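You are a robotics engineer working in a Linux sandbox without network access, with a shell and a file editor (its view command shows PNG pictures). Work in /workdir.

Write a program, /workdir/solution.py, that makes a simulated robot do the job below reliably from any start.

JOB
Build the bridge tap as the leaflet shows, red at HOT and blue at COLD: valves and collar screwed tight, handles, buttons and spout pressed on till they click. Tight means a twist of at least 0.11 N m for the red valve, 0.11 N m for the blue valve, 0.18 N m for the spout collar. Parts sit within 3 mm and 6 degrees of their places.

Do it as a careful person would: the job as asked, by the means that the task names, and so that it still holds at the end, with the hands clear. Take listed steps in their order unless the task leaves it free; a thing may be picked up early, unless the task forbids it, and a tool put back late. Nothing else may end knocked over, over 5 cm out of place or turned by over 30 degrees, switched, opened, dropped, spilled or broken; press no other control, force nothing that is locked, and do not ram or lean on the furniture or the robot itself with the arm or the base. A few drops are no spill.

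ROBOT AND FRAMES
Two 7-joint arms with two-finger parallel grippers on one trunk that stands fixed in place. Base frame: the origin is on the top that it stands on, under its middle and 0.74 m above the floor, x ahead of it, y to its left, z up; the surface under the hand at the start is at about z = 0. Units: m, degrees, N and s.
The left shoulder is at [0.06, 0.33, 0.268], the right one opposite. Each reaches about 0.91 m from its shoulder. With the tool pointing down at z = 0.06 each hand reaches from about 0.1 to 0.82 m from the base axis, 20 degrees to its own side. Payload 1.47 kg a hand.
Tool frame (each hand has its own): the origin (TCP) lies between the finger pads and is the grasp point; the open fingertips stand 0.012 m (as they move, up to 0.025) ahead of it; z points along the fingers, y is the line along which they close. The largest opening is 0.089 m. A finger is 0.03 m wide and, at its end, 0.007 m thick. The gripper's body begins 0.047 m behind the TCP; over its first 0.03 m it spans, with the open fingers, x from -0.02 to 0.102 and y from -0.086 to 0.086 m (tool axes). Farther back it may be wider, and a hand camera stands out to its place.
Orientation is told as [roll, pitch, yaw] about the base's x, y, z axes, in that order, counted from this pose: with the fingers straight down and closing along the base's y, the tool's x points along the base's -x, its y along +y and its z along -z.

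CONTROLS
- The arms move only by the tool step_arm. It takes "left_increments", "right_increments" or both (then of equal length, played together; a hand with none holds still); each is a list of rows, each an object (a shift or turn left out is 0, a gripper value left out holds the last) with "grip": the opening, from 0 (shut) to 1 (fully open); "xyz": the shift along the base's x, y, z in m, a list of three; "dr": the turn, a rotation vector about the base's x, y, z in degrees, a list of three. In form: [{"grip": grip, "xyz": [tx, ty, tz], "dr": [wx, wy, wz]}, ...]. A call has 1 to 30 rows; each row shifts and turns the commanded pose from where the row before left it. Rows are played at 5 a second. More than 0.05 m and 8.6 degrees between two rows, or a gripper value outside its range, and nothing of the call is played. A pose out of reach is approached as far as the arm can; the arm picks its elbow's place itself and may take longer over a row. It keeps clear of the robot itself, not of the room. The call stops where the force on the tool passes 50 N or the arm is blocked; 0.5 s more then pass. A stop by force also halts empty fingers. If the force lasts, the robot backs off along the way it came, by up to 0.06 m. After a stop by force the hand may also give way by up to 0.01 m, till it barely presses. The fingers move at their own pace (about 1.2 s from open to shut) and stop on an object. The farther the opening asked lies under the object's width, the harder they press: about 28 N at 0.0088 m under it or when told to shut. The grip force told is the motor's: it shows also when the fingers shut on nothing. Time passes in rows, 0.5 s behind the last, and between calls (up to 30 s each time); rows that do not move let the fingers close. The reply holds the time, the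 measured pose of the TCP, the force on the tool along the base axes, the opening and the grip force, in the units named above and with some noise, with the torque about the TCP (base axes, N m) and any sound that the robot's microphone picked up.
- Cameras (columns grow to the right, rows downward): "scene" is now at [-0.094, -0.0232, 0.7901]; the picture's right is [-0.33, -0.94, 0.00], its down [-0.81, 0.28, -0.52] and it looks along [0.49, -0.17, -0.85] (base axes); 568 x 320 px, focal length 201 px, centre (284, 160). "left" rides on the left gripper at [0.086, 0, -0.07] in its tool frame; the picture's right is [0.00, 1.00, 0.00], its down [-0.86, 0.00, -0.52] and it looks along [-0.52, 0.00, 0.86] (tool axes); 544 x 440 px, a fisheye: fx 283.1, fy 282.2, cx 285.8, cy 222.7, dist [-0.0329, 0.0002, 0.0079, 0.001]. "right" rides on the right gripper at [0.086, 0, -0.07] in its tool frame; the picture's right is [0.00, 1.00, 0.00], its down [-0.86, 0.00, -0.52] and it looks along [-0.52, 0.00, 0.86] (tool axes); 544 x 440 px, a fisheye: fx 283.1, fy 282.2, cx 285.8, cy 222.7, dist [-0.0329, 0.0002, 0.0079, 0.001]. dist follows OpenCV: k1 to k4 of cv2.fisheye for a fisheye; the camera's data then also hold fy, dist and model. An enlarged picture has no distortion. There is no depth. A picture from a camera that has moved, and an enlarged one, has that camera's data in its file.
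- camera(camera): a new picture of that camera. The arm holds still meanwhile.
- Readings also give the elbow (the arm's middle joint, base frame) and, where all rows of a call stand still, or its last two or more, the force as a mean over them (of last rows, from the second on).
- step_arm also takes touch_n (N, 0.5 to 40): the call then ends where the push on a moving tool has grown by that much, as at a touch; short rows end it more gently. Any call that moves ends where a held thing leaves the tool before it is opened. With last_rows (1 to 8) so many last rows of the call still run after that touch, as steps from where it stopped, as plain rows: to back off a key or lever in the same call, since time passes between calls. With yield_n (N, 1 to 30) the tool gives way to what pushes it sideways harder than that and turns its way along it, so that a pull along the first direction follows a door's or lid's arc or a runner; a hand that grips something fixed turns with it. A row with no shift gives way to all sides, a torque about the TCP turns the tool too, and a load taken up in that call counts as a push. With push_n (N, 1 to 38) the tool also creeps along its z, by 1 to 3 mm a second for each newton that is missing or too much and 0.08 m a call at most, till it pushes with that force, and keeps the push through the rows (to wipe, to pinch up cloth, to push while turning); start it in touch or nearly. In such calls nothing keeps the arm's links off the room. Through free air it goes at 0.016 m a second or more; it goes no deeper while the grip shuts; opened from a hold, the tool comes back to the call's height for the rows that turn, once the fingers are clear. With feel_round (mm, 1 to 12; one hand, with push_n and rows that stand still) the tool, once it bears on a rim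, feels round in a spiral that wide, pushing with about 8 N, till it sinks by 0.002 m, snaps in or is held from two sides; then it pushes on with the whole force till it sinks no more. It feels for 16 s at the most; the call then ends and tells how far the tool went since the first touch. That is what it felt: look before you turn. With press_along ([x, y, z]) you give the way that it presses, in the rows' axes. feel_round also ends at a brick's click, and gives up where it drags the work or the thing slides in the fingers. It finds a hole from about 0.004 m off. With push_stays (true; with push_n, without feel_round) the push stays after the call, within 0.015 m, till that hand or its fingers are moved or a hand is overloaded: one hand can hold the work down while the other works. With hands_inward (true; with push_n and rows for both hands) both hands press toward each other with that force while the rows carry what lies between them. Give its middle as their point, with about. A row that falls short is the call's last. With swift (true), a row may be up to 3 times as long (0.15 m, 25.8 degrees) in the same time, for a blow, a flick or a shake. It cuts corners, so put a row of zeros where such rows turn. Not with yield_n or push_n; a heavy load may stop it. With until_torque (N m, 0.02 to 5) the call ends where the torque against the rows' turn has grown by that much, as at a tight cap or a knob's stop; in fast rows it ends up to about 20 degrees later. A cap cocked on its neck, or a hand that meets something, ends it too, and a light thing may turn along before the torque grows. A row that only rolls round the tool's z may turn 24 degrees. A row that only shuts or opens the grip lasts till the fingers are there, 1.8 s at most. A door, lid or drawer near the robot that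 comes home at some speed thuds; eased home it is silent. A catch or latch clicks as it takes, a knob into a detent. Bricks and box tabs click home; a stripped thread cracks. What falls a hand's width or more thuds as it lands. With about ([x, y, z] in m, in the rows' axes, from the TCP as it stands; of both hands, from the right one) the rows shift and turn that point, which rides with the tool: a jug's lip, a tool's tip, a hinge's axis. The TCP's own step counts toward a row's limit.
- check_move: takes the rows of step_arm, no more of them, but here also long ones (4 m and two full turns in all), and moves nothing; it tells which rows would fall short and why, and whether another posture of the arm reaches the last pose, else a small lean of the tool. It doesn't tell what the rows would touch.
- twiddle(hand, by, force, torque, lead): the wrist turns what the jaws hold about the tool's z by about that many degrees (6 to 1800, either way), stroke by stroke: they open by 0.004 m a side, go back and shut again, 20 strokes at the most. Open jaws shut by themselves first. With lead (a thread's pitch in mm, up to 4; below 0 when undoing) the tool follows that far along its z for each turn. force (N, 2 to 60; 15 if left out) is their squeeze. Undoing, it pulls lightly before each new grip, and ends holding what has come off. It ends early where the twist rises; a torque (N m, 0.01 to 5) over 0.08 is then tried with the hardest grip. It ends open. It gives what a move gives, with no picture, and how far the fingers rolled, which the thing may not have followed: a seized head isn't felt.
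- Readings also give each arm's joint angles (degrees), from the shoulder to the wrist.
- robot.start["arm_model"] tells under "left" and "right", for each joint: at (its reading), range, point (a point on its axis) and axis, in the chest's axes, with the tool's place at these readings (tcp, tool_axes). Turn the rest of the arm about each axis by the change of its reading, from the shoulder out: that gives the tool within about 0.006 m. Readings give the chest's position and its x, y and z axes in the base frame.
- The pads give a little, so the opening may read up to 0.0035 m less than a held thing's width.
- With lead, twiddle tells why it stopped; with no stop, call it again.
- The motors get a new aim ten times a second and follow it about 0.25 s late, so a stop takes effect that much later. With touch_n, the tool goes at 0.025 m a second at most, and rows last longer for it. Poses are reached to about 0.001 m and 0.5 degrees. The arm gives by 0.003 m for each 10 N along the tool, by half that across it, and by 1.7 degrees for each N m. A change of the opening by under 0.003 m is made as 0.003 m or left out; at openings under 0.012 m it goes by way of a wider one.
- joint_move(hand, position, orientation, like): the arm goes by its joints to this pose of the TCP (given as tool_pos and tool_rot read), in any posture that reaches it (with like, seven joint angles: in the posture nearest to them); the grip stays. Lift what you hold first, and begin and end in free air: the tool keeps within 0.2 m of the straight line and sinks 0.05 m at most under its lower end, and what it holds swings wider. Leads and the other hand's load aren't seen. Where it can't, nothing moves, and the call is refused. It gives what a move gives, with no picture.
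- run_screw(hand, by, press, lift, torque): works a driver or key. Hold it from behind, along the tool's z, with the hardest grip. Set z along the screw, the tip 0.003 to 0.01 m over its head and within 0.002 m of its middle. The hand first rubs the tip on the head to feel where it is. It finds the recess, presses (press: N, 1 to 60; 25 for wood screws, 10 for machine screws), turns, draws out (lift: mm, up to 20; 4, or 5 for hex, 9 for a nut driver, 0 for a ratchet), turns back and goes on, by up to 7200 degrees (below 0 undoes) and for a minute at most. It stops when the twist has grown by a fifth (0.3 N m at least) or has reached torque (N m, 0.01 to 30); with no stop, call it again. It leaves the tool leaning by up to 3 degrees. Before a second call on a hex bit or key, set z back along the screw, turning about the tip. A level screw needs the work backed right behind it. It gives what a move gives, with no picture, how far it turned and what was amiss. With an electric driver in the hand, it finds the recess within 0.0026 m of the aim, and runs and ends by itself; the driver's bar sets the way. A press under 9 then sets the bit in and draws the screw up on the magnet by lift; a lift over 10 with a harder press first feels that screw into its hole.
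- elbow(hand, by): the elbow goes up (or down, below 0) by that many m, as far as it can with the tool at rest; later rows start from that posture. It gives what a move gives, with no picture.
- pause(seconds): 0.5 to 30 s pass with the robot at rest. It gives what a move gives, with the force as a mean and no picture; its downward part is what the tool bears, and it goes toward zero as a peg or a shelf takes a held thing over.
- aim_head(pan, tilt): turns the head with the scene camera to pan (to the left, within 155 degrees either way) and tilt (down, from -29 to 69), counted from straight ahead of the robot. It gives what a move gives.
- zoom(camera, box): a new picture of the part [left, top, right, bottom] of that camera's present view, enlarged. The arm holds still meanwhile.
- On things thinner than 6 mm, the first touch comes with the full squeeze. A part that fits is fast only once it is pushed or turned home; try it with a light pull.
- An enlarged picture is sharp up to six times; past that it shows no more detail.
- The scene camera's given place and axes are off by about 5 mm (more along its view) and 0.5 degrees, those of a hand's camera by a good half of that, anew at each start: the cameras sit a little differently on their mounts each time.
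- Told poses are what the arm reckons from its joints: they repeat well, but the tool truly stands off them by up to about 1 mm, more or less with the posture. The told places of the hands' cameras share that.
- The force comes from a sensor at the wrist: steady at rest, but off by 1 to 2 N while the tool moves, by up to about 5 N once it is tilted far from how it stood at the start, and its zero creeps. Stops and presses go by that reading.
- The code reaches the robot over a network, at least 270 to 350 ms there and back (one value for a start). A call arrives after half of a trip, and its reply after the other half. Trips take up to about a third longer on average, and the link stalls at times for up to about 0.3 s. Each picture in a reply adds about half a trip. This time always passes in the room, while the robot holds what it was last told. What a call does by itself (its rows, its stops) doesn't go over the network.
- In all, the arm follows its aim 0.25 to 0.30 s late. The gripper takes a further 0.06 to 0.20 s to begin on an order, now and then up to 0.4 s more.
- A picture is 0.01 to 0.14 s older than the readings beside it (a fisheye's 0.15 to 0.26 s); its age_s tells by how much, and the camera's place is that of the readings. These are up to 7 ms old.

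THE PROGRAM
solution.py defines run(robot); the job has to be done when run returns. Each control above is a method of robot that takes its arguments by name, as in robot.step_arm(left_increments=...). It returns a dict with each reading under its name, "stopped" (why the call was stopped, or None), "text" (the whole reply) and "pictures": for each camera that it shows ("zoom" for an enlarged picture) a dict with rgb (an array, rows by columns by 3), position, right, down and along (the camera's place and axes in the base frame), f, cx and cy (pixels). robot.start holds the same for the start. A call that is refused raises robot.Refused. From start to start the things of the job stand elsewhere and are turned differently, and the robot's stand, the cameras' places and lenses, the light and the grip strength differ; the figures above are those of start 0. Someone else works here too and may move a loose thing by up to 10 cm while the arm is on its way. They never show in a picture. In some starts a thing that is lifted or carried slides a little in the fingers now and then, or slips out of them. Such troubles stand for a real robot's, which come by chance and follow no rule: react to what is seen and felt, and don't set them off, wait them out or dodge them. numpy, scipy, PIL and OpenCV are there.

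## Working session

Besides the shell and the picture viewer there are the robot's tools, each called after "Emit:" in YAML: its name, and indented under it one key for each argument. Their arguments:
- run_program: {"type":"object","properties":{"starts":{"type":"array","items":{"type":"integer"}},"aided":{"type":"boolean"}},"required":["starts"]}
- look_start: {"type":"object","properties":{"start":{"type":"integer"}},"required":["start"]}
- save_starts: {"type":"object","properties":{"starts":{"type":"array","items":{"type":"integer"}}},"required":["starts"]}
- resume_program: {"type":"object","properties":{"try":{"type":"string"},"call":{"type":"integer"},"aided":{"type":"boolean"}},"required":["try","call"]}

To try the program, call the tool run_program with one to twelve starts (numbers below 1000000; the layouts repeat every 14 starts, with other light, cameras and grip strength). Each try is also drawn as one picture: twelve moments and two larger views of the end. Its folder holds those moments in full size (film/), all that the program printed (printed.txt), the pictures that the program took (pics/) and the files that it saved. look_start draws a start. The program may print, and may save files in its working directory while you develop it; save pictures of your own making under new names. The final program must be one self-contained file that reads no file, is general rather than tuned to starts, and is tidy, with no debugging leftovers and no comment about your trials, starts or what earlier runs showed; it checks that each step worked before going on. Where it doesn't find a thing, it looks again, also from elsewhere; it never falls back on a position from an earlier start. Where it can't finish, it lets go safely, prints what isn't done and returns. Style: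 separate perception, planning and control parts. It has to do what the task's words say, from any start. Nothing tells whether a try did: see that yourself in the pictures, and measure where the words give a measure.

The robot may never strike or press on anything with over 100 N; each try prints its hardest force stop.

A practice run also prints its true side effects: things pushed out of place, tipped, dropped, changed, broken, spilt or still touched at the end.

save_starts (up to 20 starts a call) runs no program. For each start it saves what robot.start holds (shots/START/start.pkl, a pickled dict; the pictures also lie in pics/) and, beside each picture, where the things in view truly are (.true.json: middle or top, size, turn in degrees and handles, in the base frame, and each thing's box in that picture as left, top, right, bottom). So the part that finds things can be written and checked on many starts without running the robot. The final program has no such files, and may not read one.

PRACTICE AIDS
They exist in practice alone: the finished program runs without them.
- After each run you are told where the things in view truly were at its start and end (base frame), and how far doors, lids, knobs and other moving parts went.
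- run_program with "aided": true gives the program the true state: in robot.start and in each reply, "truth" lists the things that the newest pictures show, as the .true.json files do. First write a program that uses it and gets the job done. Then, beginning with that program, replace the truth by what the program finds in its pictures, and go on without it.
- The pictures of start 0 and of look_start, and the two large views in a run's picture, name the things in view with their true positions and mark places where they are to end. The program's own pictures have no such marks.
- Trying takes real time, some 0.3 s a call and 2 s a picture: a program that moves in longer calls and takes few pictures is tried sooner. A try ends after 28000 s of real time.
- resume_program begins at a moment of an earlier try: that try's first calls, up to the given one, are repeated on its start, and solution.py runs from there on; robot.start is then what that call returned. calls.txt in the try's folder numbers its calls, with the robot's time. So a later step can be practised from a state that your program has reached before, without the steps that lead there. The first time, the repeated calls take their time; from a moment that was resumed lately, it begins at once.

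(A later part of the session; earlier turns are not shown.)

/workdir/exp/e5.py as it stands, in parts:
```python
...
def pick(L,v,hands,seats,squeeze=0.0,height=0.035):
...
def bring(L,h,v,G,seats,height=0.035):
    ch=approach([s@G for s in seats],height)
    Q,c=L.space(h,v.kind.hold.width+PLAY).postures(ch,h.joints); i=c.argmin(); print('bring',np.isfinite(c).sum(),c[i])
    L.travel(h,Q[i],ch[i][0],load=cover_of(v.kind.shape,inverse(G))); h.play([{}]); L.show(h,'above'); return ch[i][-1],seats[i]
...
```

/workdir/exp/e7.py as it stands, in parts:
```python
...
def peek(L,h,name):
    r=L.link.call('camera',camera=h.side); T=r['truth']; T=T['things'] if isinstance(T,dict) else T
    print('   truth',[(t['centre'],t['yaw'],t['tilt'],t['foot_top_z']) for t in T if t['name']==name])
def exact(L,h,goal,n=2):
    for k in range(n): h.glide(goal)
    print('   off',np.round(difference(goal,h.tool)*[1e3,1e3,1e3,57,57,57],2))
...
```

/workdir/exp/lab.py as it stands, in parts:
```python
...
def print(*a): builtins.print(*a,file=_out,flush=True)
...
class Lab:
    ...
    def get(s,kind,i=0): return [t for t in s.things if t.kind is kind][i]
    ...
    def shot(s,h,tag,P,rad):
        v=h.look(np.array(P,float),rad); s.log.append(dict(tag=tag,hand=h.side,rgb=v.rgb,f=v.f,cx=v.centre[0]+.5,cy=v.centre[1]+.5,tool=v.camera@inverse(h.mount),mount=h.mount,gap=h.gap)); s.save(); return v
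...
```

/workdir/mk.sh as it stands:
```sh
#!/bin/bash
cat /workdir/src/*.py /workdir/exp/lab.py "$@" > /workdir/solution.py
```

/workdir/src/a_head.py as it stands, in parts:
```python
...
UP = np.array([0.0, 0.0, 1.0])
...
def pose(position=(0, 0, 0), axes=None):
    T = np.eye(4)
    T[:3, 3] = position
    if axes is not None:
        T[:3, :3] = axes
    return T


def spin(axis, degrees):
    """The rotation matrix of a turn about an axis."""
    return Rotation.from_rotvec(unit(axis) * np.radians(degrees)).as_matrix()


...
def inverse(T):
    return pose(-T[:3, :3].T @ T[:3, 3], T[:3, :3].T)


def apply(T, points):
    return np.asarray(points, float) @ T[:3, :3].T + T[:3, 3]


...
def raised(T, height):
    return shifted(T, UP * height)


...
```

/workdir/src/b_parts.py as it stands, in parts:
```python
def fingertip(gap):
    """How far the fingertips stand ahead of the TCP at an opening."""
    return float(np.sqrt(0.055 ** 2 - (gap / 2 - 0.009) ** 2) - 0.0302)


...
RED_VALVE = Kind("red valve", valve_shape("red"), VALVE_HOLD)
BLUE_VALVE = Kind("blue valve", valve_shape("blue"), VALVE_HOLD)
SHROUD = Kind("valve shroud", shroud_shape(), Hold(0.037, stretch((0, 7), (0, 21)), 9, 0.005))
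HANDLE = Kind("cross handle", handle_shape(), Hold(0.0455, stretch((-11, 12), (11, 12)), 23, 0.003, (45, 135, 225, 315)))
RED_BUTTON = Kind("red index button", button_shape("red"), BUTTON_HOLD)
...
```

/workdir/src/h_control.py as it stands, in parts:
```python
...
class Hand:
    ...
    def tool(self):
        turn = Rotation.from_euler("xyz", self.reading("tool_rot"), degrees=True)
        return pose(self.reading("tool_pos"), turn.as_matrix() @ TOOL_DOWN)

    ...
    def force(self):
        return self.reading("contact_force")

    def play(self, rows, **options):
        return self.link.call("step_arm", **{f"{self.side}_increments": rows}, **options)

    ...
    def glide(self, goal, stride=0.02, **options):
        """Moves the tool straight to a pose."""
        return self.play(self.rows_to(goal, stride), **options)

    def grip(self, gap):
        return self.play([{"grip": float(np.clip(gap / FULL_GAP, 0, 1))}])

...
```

```bash
cd /workdir
cat > exp/e9.py <<'E'
exec(open('/workdir/exp/e7.py').read().split('def run')[0]); exec(open('/workdir/exp/e5.py').read().split('def put_valve')[0])
def brief(tag,h,R):
    s=h.side; print(tag,R[s+'_tool_pos'],R[s+'_tool_rot'],R[s+'_contact_force'],R[s+'_moment'],R[s+'_finger_gap'],{a:v for a,v in R.items() if not a.startswith(('left','right','chest','head','stopped in')) and a not in('text','pictures','t','truth')})
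def ramp(L,h,n,step=0.0007,limit=44):
    for k in range(n):
        R=h.play([{'xyz':[0,0,-step]},{},{}]); brief(k,h,R)
        if h.force[2]>limit or R['stopped']: break
def press(L,h,top,name):
    h.grip(0); g=pose(top,h.tool[:3,:3])@pose((0,0,-fingertip(0)))
    h.glide(raised(g,0.004)); brief('touch',h,h.glide(raised(g,-0.01),0.002,touch_n=3)); ramp(L,h,30,0.001); h.glide(raised(h.tool,0.05)); peek(L,h,name)
def run(robot):
    L=Lab(robot); l,r=L.H['left'],L.H['right']; h=l
    red,blue=L.get(RED_VALVE),L.get(BLUE_VALVE)
    red.place=pose((0.23,0.04,0.095),spin(UP,-41)); blue.place=pose((0.23,-0.14,0.096),spin(UP,15))
    for kind,i,z,high,turns in ((SHROUD,1,0.115,0.058,range(0,360,15)),(HANDLE,1,0.147,0.035,range(0,360,90)),(RED_BUTTON,0,0.1634,0.03,range(0,360,15))):
        v=L.get(kind,i); seats=[pose((0.23,0.04,z),spin(UP,a)) for a in turns]
        h,G=pick(L,v,[l],seats,height=high); g,s=bring(L,h,v,G,seats,high)
        P=lambda: apply(h.tool@inverse(G),(0,0,0.005))
        exact(L,h,raised(g,high-0.008),1); L.shot(h,'above',P(),0.04)
        brief('in',h,h.glide(raised(g,-0.004),0.003,touch_n=4)); print('   part foot',(h.tool@inverse(G))[:3,3]); L.shot(h,'in',P(),0.04); peek(L,h,kind.name)
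        if kind is HANDLE: ramp(L,h,14,limit=20); peek(L,h,kind.name)
        h.grip(kind.hold.width+0.012); peek(L,h,kind.name); h.glide(raised(h.tool,0.04)); L.shot(h,'after',s[:3,3]+UP*0.015,0.04)
        v.place=s; L.things.append(v)
        if kind is not SHROUD: press(L,h,s[:3,3]+UP*(0.034 if kind is HANDLE else 0.022),kind.name); L.shot(h,'after',s[:3,3]+UP*0.015,0.04)
E
./mk.sh exp/e9.py
```

```text
(no output)
```

Emit:
resume_program:
  try: "012_start29"
  call: 87
  aided: true

```text
start 29: the program crashed; ended at 400 s after 87 calls; force stops 1, the hardest at 52 N; side effects: none; picture: runs/014_start29/film.png
truly, at the start (base frame, m): valve shroud middle [0.108, -0.185, 0.016], turned 39.0 degrees; valve shroud middle [0.371, -0.097, 0.016], turned 42.0 degrees; nylon bush middle [0.535, -0.325, 0.013], turned 41.0 degrees; red valve middle [0.113, 0.092, 0.012], turned -107.0 degrees; cross handle middle [0.226, 0.371, 0.011], turned -83.0 degrees; red index button middle [0.299, 0.042, 0.008], turned -1.0 degrees; blue valve middle [0.115, 0.192, 0.012], turned -179.0 degrees; cross handle middle [0.379, 0.111, 0.011], turned 74.0 degrees; blue index button middle [0.291, 0.095, 0.008], turned -177.0 degrees; spout collar middle [0.305, -0.199, 0.013], turned 147.0 degrees; swan neck spout middle [0.219, -0.471, 0.092], turned -35.0 degrees; leaflet middle [0.573, 0.011, 0.133], turned -81.0 degrees; spout block middle [0.231, -0.453, 0.02], turned -35.0 degrees; valve block middle [0.2, 0.2, 0.01], turned -90.0 degrees
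truly, at the end (base frame, m): valve shroud middle [0.108, -0.185, 0.016], turned 39.0 degrees; valve shroud middle [0.23, 0.04, 0.131], turned 58.0 degrees; nylon bush middle [0.535, -0.325, 0.013], turned 41.0 degrees; cross handle middle [0.226, 0.371, 0.011], turned -83.0 degrees; red index button middle [0.299, 0.042, 0.008], turned -1.0 degrees; blue valve middle [0.23, -0.14, 0.129], turned 15.0 degrees; cross handle middle [0.23, 0.04, 0.161], turned 90.0 degrees; spout collar middle [0.305, -0.199, 0.013], turned 147.0 degrees; swan neck spout middle [0.219, -0.471, 0.092], turned -35.0 degrees; valve block middle [0.2, 0.2, 0.01], turned -90.0 degrees; leaflet middle [0.573, 0.011, 0.133], turned -81.0 degrees; spout block middle [0.231, -0.453, 0.02], turned -35.0 degrees
Traceback (most recent call last):
  File "solution.py", line 1049, in run
    h,G=pick(L,v,[l],seats,height=high); g,s=bring(L,h,v,G,seats,high)
        ~~~~^^^^^^^^^^^^^^^^^^^^^^^^^^^
  File "<string>", line 13, in pick
  File "<string>", line 11, in plan
IndexError: tuple index out of range
```

```bash
cd /workdir; grep -vE "^ \[|joints allow|^route|posture err" runs/014_start29/out.txt | sed "s/'stopped': None//; s/the commanded pose is now the measured one//g" | cut -c1-250
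```

```text
plan valve shroud 0.5978152858496912 left 
travel l t 286.6 [ 0.3713 -0.0968  0.0797] [0.1, 0.0, -17.9] F [-0.1 -0.2 -0.1] M [ 0.02 -0.02  0.01] gap 0.0492 0.1 q [  43.4   22.6   11.2  113.9   -6.3   44.2 -139.7]  
down l t 290.9 [ 0.3708 -0.0971  0.029 ] [0.1, -0.1, -17.9] F [ 0.  -0.2 -0.1] M [0.01 0.   0.01] gap 0.0492 0.0 q [  43.8   28.4   10.6  114.8   -8.5   37.5 -138.1]  
grip l t 293.1 [ 0.3708 -0.0973  0.0292] [0.1, -0.1, -17.9] F [ 0.1 -0.1  0.2] M [ 0.01 -0.01  0.  ] gap 0.0372 27.5 q [  43.8   28.4   10.6  114.8   -8.4   37.5 -138.1]  
lift l t 295.0 [ 0.3703 -0.0973  0.0796] [-0.1, 0.3, -18.4] F [ 0.  0. -1.] M [-0.01  0.    0.01] gap 0.0372 27.2 q [  42.1   22.7   12.6  113.7   -6.6   44.4 -139.9]  
bring 24 0.2920515556591267
travel l t 299.9 [0.2298 0.0396 0.2025] [0.0, -0.2, 0.0] F [ 0.3 -0.3 -0.1] M [0.08 0.05 0.01] gap 0.0372 27.0 q [  47.4  -25.2   11.4  145.1    5.4   59.6 -125. ]  
above l t 301.0 [0.2299 0.0396 0.2022] [0.2, -0.1, -0.1] F [ 0.3 -0.4 -0.4] M [0.06 0.05 0.01] gap 0.0372 27.3 q [  47.4  -25.    11.5  144.9    5.3   59.8 -124.9]  
   off [ 0.3  -0.25  0.3  -0.1  -0.   -0.4 ]
in [0.23, 0.0397, 0.1638] [-0.2, 0.0, -0.1] [-0.2, -0.1, -0.4] [0.01, -0.04, 0.01] 0.0372 {'stopped': "stopped in row 12 (left hand): the force on the tool changed by as much as was asked; the commanded pose now lies on the row's line, as far along a
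   part foot [0.23   0.0399 0.1346]
   truth [([0.108, -0.185, 0.016], 39.0, 0, [0.0, 0.031]), ([0.23, 0.039, 0.15], 59.0, 0, [0.134, 0.166])]
   truth [([0.108, -0.185, 0.016], 39.0, 0, [0.0, 0.031]), ([0.23, 0.04, 0.131], 58.0, 0, [0.115, 0.146])]
plan cross handle 0.440124488265149 left 
travel l t 314.5 [0.3793 0.1112 0.0765] [0.0, 0.1, 28.7] F [ 0.2 -0.3  0.3] M [0.02 0.01 0.  ] gap 0.0576 0.0 q [  32.9    0.     1.4  145.3    0.2   34.8 -117.1]  
down l t 318.9 [0.3788 0.111  0.0269] [0.0, 0.1, 29.0] F [ 0.3  0.  -0.1] M [0.   0.04 0.01] gap 0.0576 0.0 q [  32.7    8.3    1.7  146.3   -0.4   25.4 -116.3]  
grip l t 320.8 [0.3785 0.1111 0.0269] [0.0, 0.1, 29.0] F [0.2 0.  0.1] M [0.   0.04 0.01] gap 0.0444 27.3 q [  32.7    8.3    1.7  146.4   -0.3   25.4 -116.4]  
lift l t 322.8 [0.3794 0.1116 0.0773] [0.0, 0.1, 29.0] F [ 0.1 -0.2 -0.3] M [0.02 0.01 0.01] gap 0.0439 26.6 q [  32.2   -0.1    2.1  145.2    0.2   34.9 -116.9]  
bring 4 0.19837203438344653
travel l t 326.9 [0.2291 0.0399 0.2086] [0.3, 0.0, 44.7] F [ 0.3 -0.3 -0.4] M [0.05 0.05 0.  ] gap 0.0439 26.8 q [ 53.7 -25.    5.5 144.2   2.8  61.  -78. ]  
above l t 327.9 [0.2299 0.0402 0.2085] [0.3, 0.0, 44.7] F [ 0.4 -0.4 -0.5] M [0.05 0.05 0.  ] gap 0.0439 27.0 q [ 53.6 -25.    5.5 144.2   2.7  61.  -78.1]  
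   off [ 0.59 -0.24 -0.2   0.28  0.28 -0.2 ]
in [0.2299, 0.0398, 0.178] [0.0, 0.4, 45.2] [0.1, 0.3, 1.0] [-0.01, 0.03, 0.01] 0.0439 {'stopped': "stopped in row 11 (left hand): the force on the tool changed by as much as was asked; the commanded pose now lies on the row's line, as far along as t
   part foot [0.2303 0.0397 0.1511]
   truth [([0.226, 0.371, 0.011], -83.0, 0, [0.0, 0.022]), ([0.23, 0.04, 0.162], 90.0, 0, [0.151, 0.173])]
0 [0.2299, 0.0398, 0.178] [0.0, 0.4, 45.2] [0.3, 0.3, 0.9] [-0.02, 0.03, 0.01] 0.0439 {}
1 [0.23, 0.0398, 0.1779] [0.0, 0.3, 45.2] [0.2, 0.9, 3.0] [0.02, 0.05, 0.01] 0.0439 {}
2 [0.23, 0.0398, 0.1779] [0.0, 0.3, 45.2] [-0.7, 2.1, 5.4] [0.04, 0.07, 0.01] 0.0439 {}
3 [0.23, 0.0398, 0.1779] [0.0, 0.3, 45.2] [-0.7, 1.9, 5.3] [0.05, 0.05, 0.01] 0.0439 {}
4 [0.23, 0.0398, 0.1778] [0.0, 0.3, 45.2] [-1.4, 3.1, 7.6] [0.06, 0.08, 0.01] 0.0439 {}
5 [0.23, 0.0398, 0.1778] [0.1, 0.3, 45.2] [-2.1, 4.0, 9.8] [0.1, 0.09, 0.01] 0.0439 {}
6 [0.2301, 0.0398, 0.1778] [0.1, 0.3, 45.2] [-2.0, 4.1, 9.8] [0.1, 0.09, 0.02] 0.0439 {}
7 [0.2301, 0.0397, 0.1778] [0.1, 0.3, 45.2] [-2.7, 5.2, 12.0] [0.11, 0.11, 0.01] 0.0439 {}
8 [0.2301, 0.0397, 0.1777] [0.1, 0.3, 45.2] [-3.2, 6.1, 14.1] [0.14, 0.15, 0.02] 0.0439 {}
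9 [0.2301, 0.0397, 0.1777] [0.1, 0.4, 45.2] [-3.2, 6.2, 14.1] [0.12, 0.14, 0.01] 0.0439 {}
10 [0.2301, 0.0398, 0.1776] [0.0, 0.4, 45.2] [-3.9, 7.5, 16.3] [0.11, 0.17, 0.01] 0.0439 {}
11 [0.2302, 0.0398, 0.1776] [0.0, 0.4, 45.2] [-4.5, 8.5, 18.5] [0.12, 0.21, 0.0] 0.0439 {}
12 [0.2302, 0.0398, 0.1776] [0.0, 0.5, 45.2] [-4.5, 8.5, 18.4] [0.12, 0.22, 0.01] 0.0439 {}
13 [0.2302, 0.0398, 0.1775] [0.0, 0.5, 45.2] [-5.0, 9.6, 20.6] [0.13, 0.25, 0.01] 0.0439 {}
   truth [([0.226, 0.371, 0.011], -83.0, 0, [0.0, 0.022]), ([0.23, 0.04, 0.162], 90.0, 0, [0.15, 0.173])]
   truth [([0.226, 0.371, 0.011], -83.0, 0, [0.0, 0.022]), ([0.23, 0.04, 0.162], 90.0, 0, [0.151, 0.173])]
touch [0.2301, 0.041, 0.1972] [0.2, 0.1, 45.2] [0.1, 0.2, 0.9] [0.0, 0.02, 0.01] 0.0 {'stopped': "stopped in row 7 (left hand): the force on the tool changed by as much as was asked; the commanded pose now lies on the row's line, as far along as the 
0 [0.2302, 0.0408, 0.1971] [0.2, 0.1, 45.2] [0.0, 0.4, 2.9] [0.0, 0.02, 0.0] 0.0 {}
1 [0.2302, 0.0408, 0.197] [0.2, 0.1, 45.2] [-0.8, 1.5, 5.1] [0.04, 0.02, 0.01] 0.0 {}
2 [0.2303, 0.0408, 0.197] [0.2, 0.1, 45.2] [-1.4, 2.7, 7.4] [0.06, 0.05, 0.0] 0.0 {}
3 [0.2303, 0.0408, 0.197] [0.2, 0.1, 45.2] [-2.1, 3.7, 9.5] [0.08, 0.06, 0.0] 0.0 {}
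4 [0.2303, 0.0408, 0.1969] [0.2, 0.1, 45.2] [-2.7, 4.7, 11.6] [0.11, 0.09, 0.0] 0.0 {}
5 [0.2303, 0.0407, 0.1969] [0.2, 0.0, 45.2] [-3.3, 5.7, 13.7] [0.14, 0.09, 0.0] 0.0 {}
6 [0.2303, 0.0407, 0.1969] [0.2, 0.0, 45.2] [-3.9, 6.7, 15.9] [0.16, 0.12, 0.0] 0.0 {}
7 [0.2303, 0.0407, 0.1968] [0.2, 0.0, 45.2] [-4.5, 7.7, 17.9] [0.18, 0.13, 0.0] 0.0 {}
8 [0.2301, 0.0409, 0.1956] [0.2, 0.0, 45.2] [-4.7, 8.3, 18.6] [0.19, 0.16, 0.0] 0.0 {, 'heard': 'snap'}
9 [0.2301, 0.041, 0.1956] [0.2, 0.1, 45.2] [-5.0, 8.7, 20.4] [0.22, 0.16, 0.0] 0.0 {}
10 [0.2301, 0.041, 0.1956] [0.2, 0.0, 45.2] [-5.6, 9.8, 22.6] [0.24, 0.17, 0.01] 0.0 {}
11 [0.2301, 0.0409, 0.1956] [0.2, 0.0, 45.2] [-6.2, 10.7, 24.6] [0.27, 0.2, 0.01] 0.0 {}
12 [0.2302, 0.0409, 0.1956] [0.2, 0.0, 45.2] [-6.9, 11.6, 26.7] [0.3, 0.19, 0.01] 0.0 {}
13 [0.2302, 0.0409, 0.1955] [0.2, 0.0, 45.2] [-7.5, 12.7, 28.9] [0.32, 0.21, 0.01] 0.0 {}
14 [0.2302, 0.0409, 0.1955] [0.2, 0.0, 45.2] [-8.1, 13.7, 30.8] [0.34, 0.22, 0.01] 0.0 {}
15 [0.2302, 0.0409, 0.1955] [0.2, 0.0, 45.2] [-8.1, 13.7, 31.0] [0.35, 0.23, 0.01] 0.0 {}
16 [0.2303, 0.0409, 0.1955] [0.2, 0.0, 45.2] [-8.8, 14.6, 33.1] [0.37, 0.23, 0.01] 0.0 {}
17 [0.2303, 0.0409, 0.1955] [0.2, 0.0, 45.2] [-9.3, 15.7, 35.2] [0.39, 0.26, 0.0] 0.0 {}
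18 [0.2303, 0.0409, 0.1955] [0.2, 0.0, 45.2] [-9.8, 16.6, 37.3] [0.41, 0.28, 0.0] 0.0 {}
19 [0.2303, 0.0409, 0.1955] [0.2, 0.0, 45.2] [-10.5, 17.5, 39.4] [0.46, 0.3, 0.0] 0.0 {}
20 [0.2304, 0.0409, 0.1955] [0.2, 0.0, 45.2] [-11.0, 18.6, 41.6] [0.47, 0.32, 0.01] 0.0 {}
21 [0.2304, 0.0409, 0.1955] [0.2, 0.0, 45.2] [-11.7, 19.4, 43.6] [0.51, 0.32, 0.0] 0.0 {}
22 [0.2303, 0.0411, 0.1958] [0.3, 0.1, 45.2] [-0.5, 1.4, 3.0] [0.05, 0.06, 0.01] 0.0 {'stopped': 'stopped in row 2 (left hand): the force on the tool passed its limit at 52 N (the readings are from after the stop); ', 'stops so far': '1, the hardest 
   truth [([0.226, 0.371, 0.011], -83.0, 0, [0.0, 0.022]), ([0.23, 0.04, 0.161], 90.0, 0, [0.15, 0.172])]
```

```bash
cd /workdir; ls; ls src exp runs; wc -l src/*.py exp/*.py
```

```text
P_cam.pkl
P_tool.pkl
c1.py
c2.py
c3.py
c4.py
calib.py
carve.py
carve2.py
dev.py
exp
lay.py
m.png
m2.png
mk.sh
mock.py
mont.py
ov.py
pics
runs
shots
solution.py
src
start0
exp:
base.py
e1.py
e2.py
e3.py
e4.py
e5.py
e6.py
e7.py
e8.py
e9.py
lab.py

runs:
002_start1
003_start1
004_start1
005_start1
006_start1
007_start4
008_start1
009_start1
010_start1
011_start15
011_start29
011_start43
012_start29
013_start29
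014_start29

src:
a_head.py
b_parts.py
c_vision.py
e_arm.py
f_plan.py
g_grasp.py
h_control.py
  244 src/a_head.py
  138 src/b_parts.py
  111 src/c_vision.py
  164 src/e_arm.py
  159 src/f_plan.py
   48 src/g_grasp.py
  109 src/h_control.py
   73 exp/base.py
   17 exp/e1.py
   26 exp/e2.py
   38 exp/e3.py
   22 exp/e4.py
   43 exp/e5.py
   25 exp/e6.py
   23 exp/e7.py
   13 exp/e8.py
   24 exp/e9.py
   59 exp/lab.py
 1336 total
```

```bash
cd /workdir; cat src/a_head.py src/b_parts.py
```

```text
"""Builds the bridge tap: valves, shrouds, handles, buttons, bush, collar, spout.

The file has five parts: geometry, perception, planning, control and the job.
Lengths are in metres unless a name says otherwise; poses are 4 x 4 matrices.
"""
import functools
import itertools
from dataclasses import dataclass

import cv2
import numpy as np
from scipy import ndimage
from scipy.spatial.distance import cdist
from scipy.spatial.transform import Rotation

MM = 0.001
UP = np.array([0.0, 0.0, 1.0])
TOOL_DOWN = np.diag([-1.0, 1.0, -1.0])
HANDS = ("left", "right")


class Trouble(Exception):
    """A step did not work; the text says why."""


class Refusal(Trouble):
    """The robot would not do a move."""


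# ======================================================================
# GEOMETRY
# ======================================================================

def unit(v):
    v = np.asarray(v, float)
    return v / np.maximum(np.linalg.norm(v, axis=-1, keepdims=True), 1e-12)


def pose(position=(0, 0, 0), axes=None):
    T = np.eye(4)
    T[:3, 3] = position
    if axes is not None:
        T[:3, :3] = axes
    return T


def spin(axis, degrees):
    """The rotation matrix of a turn about an axis."""
    return Rotation.from_rotvec(unit(axis) * np.radians(degrees)).as_matrix()


def turned(axis, degrees):
    return pose(axes=spin(axis, degrees))


def inverse(T):
    return pose(-T[:3, :3].T @ T[:3, 3], T[:3, :3].T)


def apply(T, points):
    return np.asarray(points, float) @ T[:3, :3].T + T[:3, 3]


def shifted(T, shift):
    return pose(T[:3, 3] + shift, T[:3, :3])


def raised(T, height):
    return shifted(T, UP * height)


def nudged(T, step):
    """T shifted by step[:3] and turned about its own origin by the rotation vector step[3:]."""
    return pose(T[:3, 3] + step[:3], Rotation.from_rotvec(step[3:]).as_matrix() @ T[:3, :3])


def difference(goal, T):
    """The step with which nudged takes T to goal."""
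    turn = Rotation.from_matrix(goal[:3, :3] @ T[:3, :3].T).as_rotvec()
    return np.r_[goal[:3, 3] - T[:3, 3], turn]


def axes_from(z, x):
    """Right-handed axes with this z and with x as near to the given one as can be."""
    z = unit(z)
    y = unit(np.cross(z, x))
    return np.column_stack([np.cross(y, z), y, z])


def level(degrees):
    """The level direction with this compass angle."""
    return np.array([np.cos(np.radians(degrees)), np.sin(np.radians(degrees)), 0.0])


def heading(v):
    return np.degrees(np.arctan2(v[1], v[0]))


def angle(a, b):
    return np.degrees(np.arccos(np.clip(unit(a) @ unit(b), -1, 1)))


def wrap(degrees, period=360.0):
    return (degrees + period / 2) % period - period / 2


def apart(a, b):
    """The level distance between two points."""
    return float(np.hypot(a[0] - b[0], a[1] - b[1]))


class Lathe:
    """A body turned about z. Profiles are (radius, height) pairs in mm, from the foot up."""

    def __init__(self, outer, bore=None, sides=48, place=None, colour="copper"):
        self.outer = np.array(outer, float) * MM
        solid = [(0, outer[0][1]), (0, outer[-1][1])]
        self.bore = np.array(bore or solid, float) * MM
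        self.sides, self.colour = sides, colour
        self.place = np.eye(4) if place is None else place

    def rings(self, profile):
        a = np.arange(self.sides) * 2 * np.pi / self.sides
        return np.array([np.c_[r * np.cos(a), r * np.sin(a), np.full(self.sides, z)] for r, z in profile])

    def edges(self):
        """Both ends of each edge and the normals of the two faces that meet there."""
        profile = np.vstack([self.outer, self.bore[::-1]])
        rings = self.rings(profile)
        above, beside = np.roll(rings, -1, 0), np.roll(rings, -1, 1)
        faces = unit(np.cross(np.roll(above, -1, 1) - rings, above - beside))
        round_ = profile[:, 0] > 0
        steep = (np.abs(np.roll(profile[:, 1], -1) - profile[:, 1]) > 1e-5) & round_
        hoops = [a[round_].reshape(-1, 3) for a in (rings, beside, faces, np.roll(faces, 1, 0))]
        seams = [a[steep].reshape(-1, 3) for a in (rings, above, faces, np.roll(faces, 1, 1))]
        return [np.vstack(pair) for pair in zip(hoops, seams)]

    def holds(self, p, skin):
        r = np.hypot(p[..., 0], p[..., 1])
        z = p[..., 2]
        inner = np.interp(z, self.bore[:, 1], self.bore[:, 0])
        return ((z > self.outer[0, 1] + skin) & (z < self.outer[-1, 1] - skin)
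                & (r < np.interp(z, self.outer[:, 1], self.outer[:, 0]) - skin)
                & ((r > inner + skin) | (inner == 0)))

    def lumps(self):
        """Point sets whose convex hulls make up the body."""
        rings = self.rings(self.outer)[:, ::max(1, self.sides // 24)]
        return [rings[i:i + 2].reshape(-1, 3) for i in range(len(rings) - 1)]

    def block(self):
        """The pose, half sizes and corner radius of a rounded box around the body."""
        low, high = self.outer[[0, -1], 1]
        return self.place @ pose(UP * (low + high) / 2), (0, 0, (high - low) / 2), self.outer[:, 0].max()


class Prism:
    """A convex outline (anticlockwise, mm) drawn out along z between two heights."""

    def __init__(self, outline, low, high, place=None, colour="wood"):
        self.outline = np.array(outline, float) * MM
        self.low, self.high = min(low, high) * MM, max(low, high) * MM
        side = unit(np.roll(self.outline, -1, 0) - self.outline)
        self.normals = np.c_[side[:, 1], -side[:, 0], np.zeros(len(side))]
        self.place = np.eye(4) if place is None else place
        self.colour = colour

    def ring(self, z):
        return np.c_[self.outline, np.full(len(self.outline), z)]

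    def edges(self):
        foot, top, up = self.ring(self.low), self.ring(self.high), np.tile(UP, (len(self.outline), 1))
        return [np.vstack(column) for column in zip(
            (foot, np.roll(foot, -1, 0), self.normals, -up), (top, np.roll(top, -1, 0), self.normals, up),
            (foot, top, self.normals, np.roll(self.normals, 1, 0)))]

    def holds(self, p, skin):
        sides = (self.outline * self.normals[:, :2]).sum(1)
        return (p[:, 2] > self.low + skin) & (p[:, 2] < self.high - skin) & (p @ self.normals.T < sides - skin).all(1)

    def lumps(self):
        return [np.vstack([self.ring(self.low), self.ring(self.high)])]

    def block(self):
        low, high = np.r_[self.outline.min(0), self.low], np.r_[self.outline.max(0), self.high]
        return self.place @ pose((low + high) / 2), (high - low) / 2, 0.0


def rectangle(x0, x1, y0, y1, corner=0.0):
    """The outline of a rectangle, with rounded corners if a radius is given."""
    centres = ((x1 - corner, y1 - corner), (x0 + corner, y1 - corner),
               (x0 + corner, y0 + corner), (x1 - corner, y0 + corner))
    return [(x, y) + corner * level(90 * k + a)[:2]
            for k, (x, y) in enumerate(centres) for a in ((0, 30, 60, 90) if corner else (0,))]


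class Shape:
    """A rigid thing made of pieces, with sample points along all of its edges."""

    def __init__(self, pieces, spacing=0.0015):
        self.pieces = pieces
        rows = []
        for index, piece in enumerate(pieces):
            start, end, left, right = piece.edges()
            count = np.maximum(1, (np.linalg.norm(end - start, axis=1) / spacing + 0.13).astype(int))
            edge = np.repeat(np.arange(len(count)), count)
            along = np.concatenate([(np.arange(n) + 0.5) / n for n in count])[:, None]
            axes = piece.place[:3, :3].T
            rows.append((apply(piece.place, start[edge] * (1 - along) + end[edge] * along),
                         unit(end - start)[edge] @ axes, left[edge] @ axes, right[edge] @ axes,
                         np.full(len(edge), index)))
        self.points, self.tangents, self.left, self.right, self.owner = (
            np.concatenate(column) for column in zip(*rows))
        self.sharp = (self.left * self.right).sum(1) < np.cos(np.radians(38))
        self.lumps = [(apply(p.place, lump), p.colour) for p in pieces for lump in p.lumps()]
        self.blocks = [piece.block() for piece in pieces]
        self.cloud = np.vstack([lump for lump, _ in self.lumps])
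        self.middle = (self.cloud.min(0) + self.cloud.max(0)) / 2
        self.radius = np.linalg.norm(self.cloud - self.middle, axis=1).max()

    def holds(self, points, skin=0.0003):
        flat = points.reshape(-1, 3)
        near = np.flatnonzero(((flat > self.cloud.min(0) + min(skin, 0))
                               & (flat < self.cloud.max(0) - min(skin, 0))).all(1))
        inside = np.zeros(len(flat), bool)
        for piece in self.pieces:
            inside[near] |= piece.holds(apply(inverse(piece.place), flat[near]), skin)
        return inside.reshape(points.shape[:-1])

    def hides(self, points, eye):
        """Which points this shape hides from an eye; all in the shape's own frame."""
        rays = unit(eye - points)
        middle = ((self.middle - points) * rays).sum(1)
        miss = np.linalg.norm(points + rays * middle[:, None] - self.middle, axis=1)
        half = np.sqrt(np.maximum(self.radius ** 2 - miss ** 2, 0))
        first = np.maximum(middle - half, 0.0005)
        last = np.minimum(middle + half, np.linalg.norm(eye - points, axis=1))
        hidden = np.zeros(len(points), bool)
        met = np.flatnonzero(last > first)
        depth = first[met, None] + (last - first)[met, None] * np.linspace(0, 1, 50) ** 1.6
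        hidden[met] = self.holds(points[met, None] + rays[met, None] * depth[..., None]).any(1)
        return hidden


def fingertip(gap):
    """How far the fingertips stand ahead of the TCP at an opening."""
    return float(np.sqrt(0.055 ** 2 - (gap / 2 - 0.009) ** 2) - 0.0302)


def valve_shape(colour):
    return Shape([Lathe([(7.6, 0), (8.9, 1.4), (8.9, 20)], colour=colour),
                  Lathe([(13.88, 20), (13.88, 30.3)], sides=6, colour="brass"),
                  Lathe([(9.4, 30.3), (9.4, 42)], colour=colour),
                  Lathe([(4, 42), (4, 65), (3, 66)], sides=24, colour="brass")])


def handle_shape():
    ball = [(5.65 * np.cos(a), 24.2 + 5.65 * np.sin(a)) for a in np.radians([-35, -10, 10, 30, 50, 70, 89])]
    arms = [Lathe([(3.6, 9), (3.6, 20)] + ball, sides=24,
                  place=turned(UP, 90 * k) @ pose((0, 0, 0.012), spin((0, 1, 0), 90))) for k in range(4)]
    return Shape([Lathe([(10, 0), (10, 22)], [(0, 0), (0, 16), (6.3, 16), (6.3, 20.75), (7.6, 22)])] + arms)


def button_shape(colour):
    return Shape([Lathe([(5.5, 0), (5.5, 5.6)], colour=colour),
                  Lathe([(9.5, 5.6), (9.5, 13.6), (8.2, 15.5)], colour=colour)])


def shroud_shape():
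    return Shape([Lathe([(19.6, 0), (19.6, 3), (18.5, 5.5), (18.5, 20.8), (16.9, 26), (14, 29.5), (9, 31)],
                        [(4.7, 0), (4.7, 31)])])


def bush_shape():
    return Shape([Lathe([(12.6, 0), (12.6, 15.5), (15, 15.5), (15, 25)], [(9.3, 0), (9.3, 23.8), (10.5, 25)],
                        colour="white")])


def collar_shape():
    return Shape([Lathe([(20.9, 0), (20.9, 25.3)], [(16.5, 0), (16.5, 19.5), (9.55, 19.5), (9.55, 23.6), (11.2, 25.3)])])


def tube(points, radius):
    """A bent pipe along points given in mm."""
    points = np.array(points, float)
    return [Lathe([(radius, 0), (radius, np.linalg.norm(b - a))], sides=24,
                  place=pose(a * MM, axes_from(b - a, (0, 1, 0)))) for a, b in zip(points, points[1:])]


def spout_shape():
    bow = [(50 - 50 * np.cos(a), 0, 110 + 50 * np.sin(a)) for a in np.radians(np.arange(0, 181, 15))]
    return Shape([Lathe([(9, 0), (9, 34)]), Lathe([(13.5, 34), (13.5, 36), (11, 40)])]
                 + tube([(0, 0, 40)] + bow + [(100, 0, 96)], 11)
                 + [Lathe([(12, 83.6), (12, 96)], place=pose((0.1, 0, 0)))], 0.002)


def tap_shape():
    pieces = [Prism(rectangle(-50, 50, -145, 145), 0, 29.5),
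              Lathe([(19, 83.7), (19, 117.4)], [(0, 83.7), (0, 100), (13, 100), (13, 117.4)]),
              Lathe([(16, 117.4), (16, 129.6)], [(13, 117.4), (13, 128.7), (14.4, 129.6)], colour="brass")]
    for side in (-1, 1):
        foot = pose((0, side * 0.09, 0))
        pieces += [Lathe([(26, 29.5), (26, 31.5), (12.8, 40.5), (12.8, 83.5)], place=foot),
                   Lathe([(20, 83.5), (20, 115)], [(0, 83.5), (0, 92), (9.55, 92), (9.55, 113.25), (11.15, 115)],
                         place=foot),
                   Lathe([(10, 18), (10, 72)], sides=24, place=pose((0, 0, 0.094), spin((1, 0, 0), 90 * side)))]
    return Shape(pieces, 0.002)


def leaflet_shape():
    front = pose((-0.0965, 0, 0), spin((0, 1, 0), 29.7))
    return Shape([Prism(rectangle(0, 2, -210, 210), 0, 304, front, "white"),
                  Prism(rectangle(-95, 97, -210, 210), 0, 2, colour="white")], 0.005)


def mast_shape():
    """The robot's own camera mast, in the base frame."""
    lean = pose((-0.005, 0, 0.115), spin((0, 1, 0), -9.8))
    return Shape([Lathe([(54, 0), (54, 70)], colour="dark"), Lathe([(33, 70), (33, 95)], colour="dark"),
                  Prism(rectangle(-118, 71, -33, 33), 93, 119, colour="dark"),
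                  Lathe([(23, 0), (23, 600)], place=lean, colour="dark"),
                  Lathe([(80, 590), (80, 740)], place=lean, colour="dark")], 0.02)


def stretch(*corners):
    """Points 1 mm apart along a line through corners given as (x, z) in mm."""
    corners = np.array([(x, 0, z) for x, z in corners], float)
    return np.vstack([np.linspace(a, b, round(np.linalg.norm(b - a)), endpoint=False)
                      for a, b in zip(corners, corners[1:])] + [corners[-1]]) * MM


@dataclass(eq=False)
class Hold:
    """Where the fingers may take a part, in the part's frame turned by one of the azimuths.

    The pads close on a line with the given width and must cover so many of its points;
    no finger may reach below floor, where it would meet the part's seat.
    """
    width: float
    line: np.ndarray
    cover: int
    floor: float
    azimuths: tuple = tuple(range(0, 360, 15))


@dataclass(eq=False)
class Kind:
    """A sort of thing."""
    name: str
    shape: Shape
    hold: Hold = None


@dataclass(eq=False)
class Thing:
    kind: Kind
    place: np.ndarray

    @property
    def middle(self):
        return apply(self.place, self.kind.shape.middle)


MAST = mast_shape()
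TAP = Kind("tap", tap_shape())
LEAFLET = Kind("leaflet", leaflet_shape())
VALVE_BLOCK = Kind("valve block", Shape([Prism(rectangle(-55, 55, -25, 25), 0, 20)], 0.003))
SPOUT_BLOCK = Kind("spout block", Shape([Prism(rectangle(-60, 60, -35, 35), 0, 40)], 0.003))
VALVE_HOLD = Hold(0.0278, stretch((0, 20.5), (0, 29.5)), 6, 0.011)
BUTTON_HOLD = Hold(0.019, stretch((0, 6.5), (0, 13.5)), 4, 0.006)
RED_VALVE = Kind("red valve", valve_shape("red"), VALVE_HOLD)
BLUE_VALVE = Kind("blue valve", valve_shape("blue"), VALVE_HOLD)
SHROUD = Kind("valve shroud", shroud_shape(), Hold(0.037, stretch((0, 7), (0, 21)), 9, 0.005))
HANDLE = Kind("cross handle", handle_shape(), Hold(0.0455, stretch((-11, 12), (11, 12)), 23, 0.003, (45, 135, 225, 315)))
RED_BUTTON = Kind("red index button", button_shape("red"), BUTTON_HOLD)
BLUE_BUTTON = Kind("blue index button", button_shape("blue"), BUTTON_HOLD)
BUSH = Kind("nylon bush", bush_shape(), Hold(0.03, stretch((0, 16), (0, 25)), 6, 0.012))
COLLAR = Kind("spout collar", collar_shape(), Hold(0.0418, stretch((0, 1), (0, 25)), 12, 0.003))
SPOUT = Kind("swan neck spout", spout_shape(),
             Hold(0.022, stretch((0, 45), (0, 110), (3.8, 129), (14.6, 145.4), (31, 156)), 20, 0.04, (0, 180)))
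```

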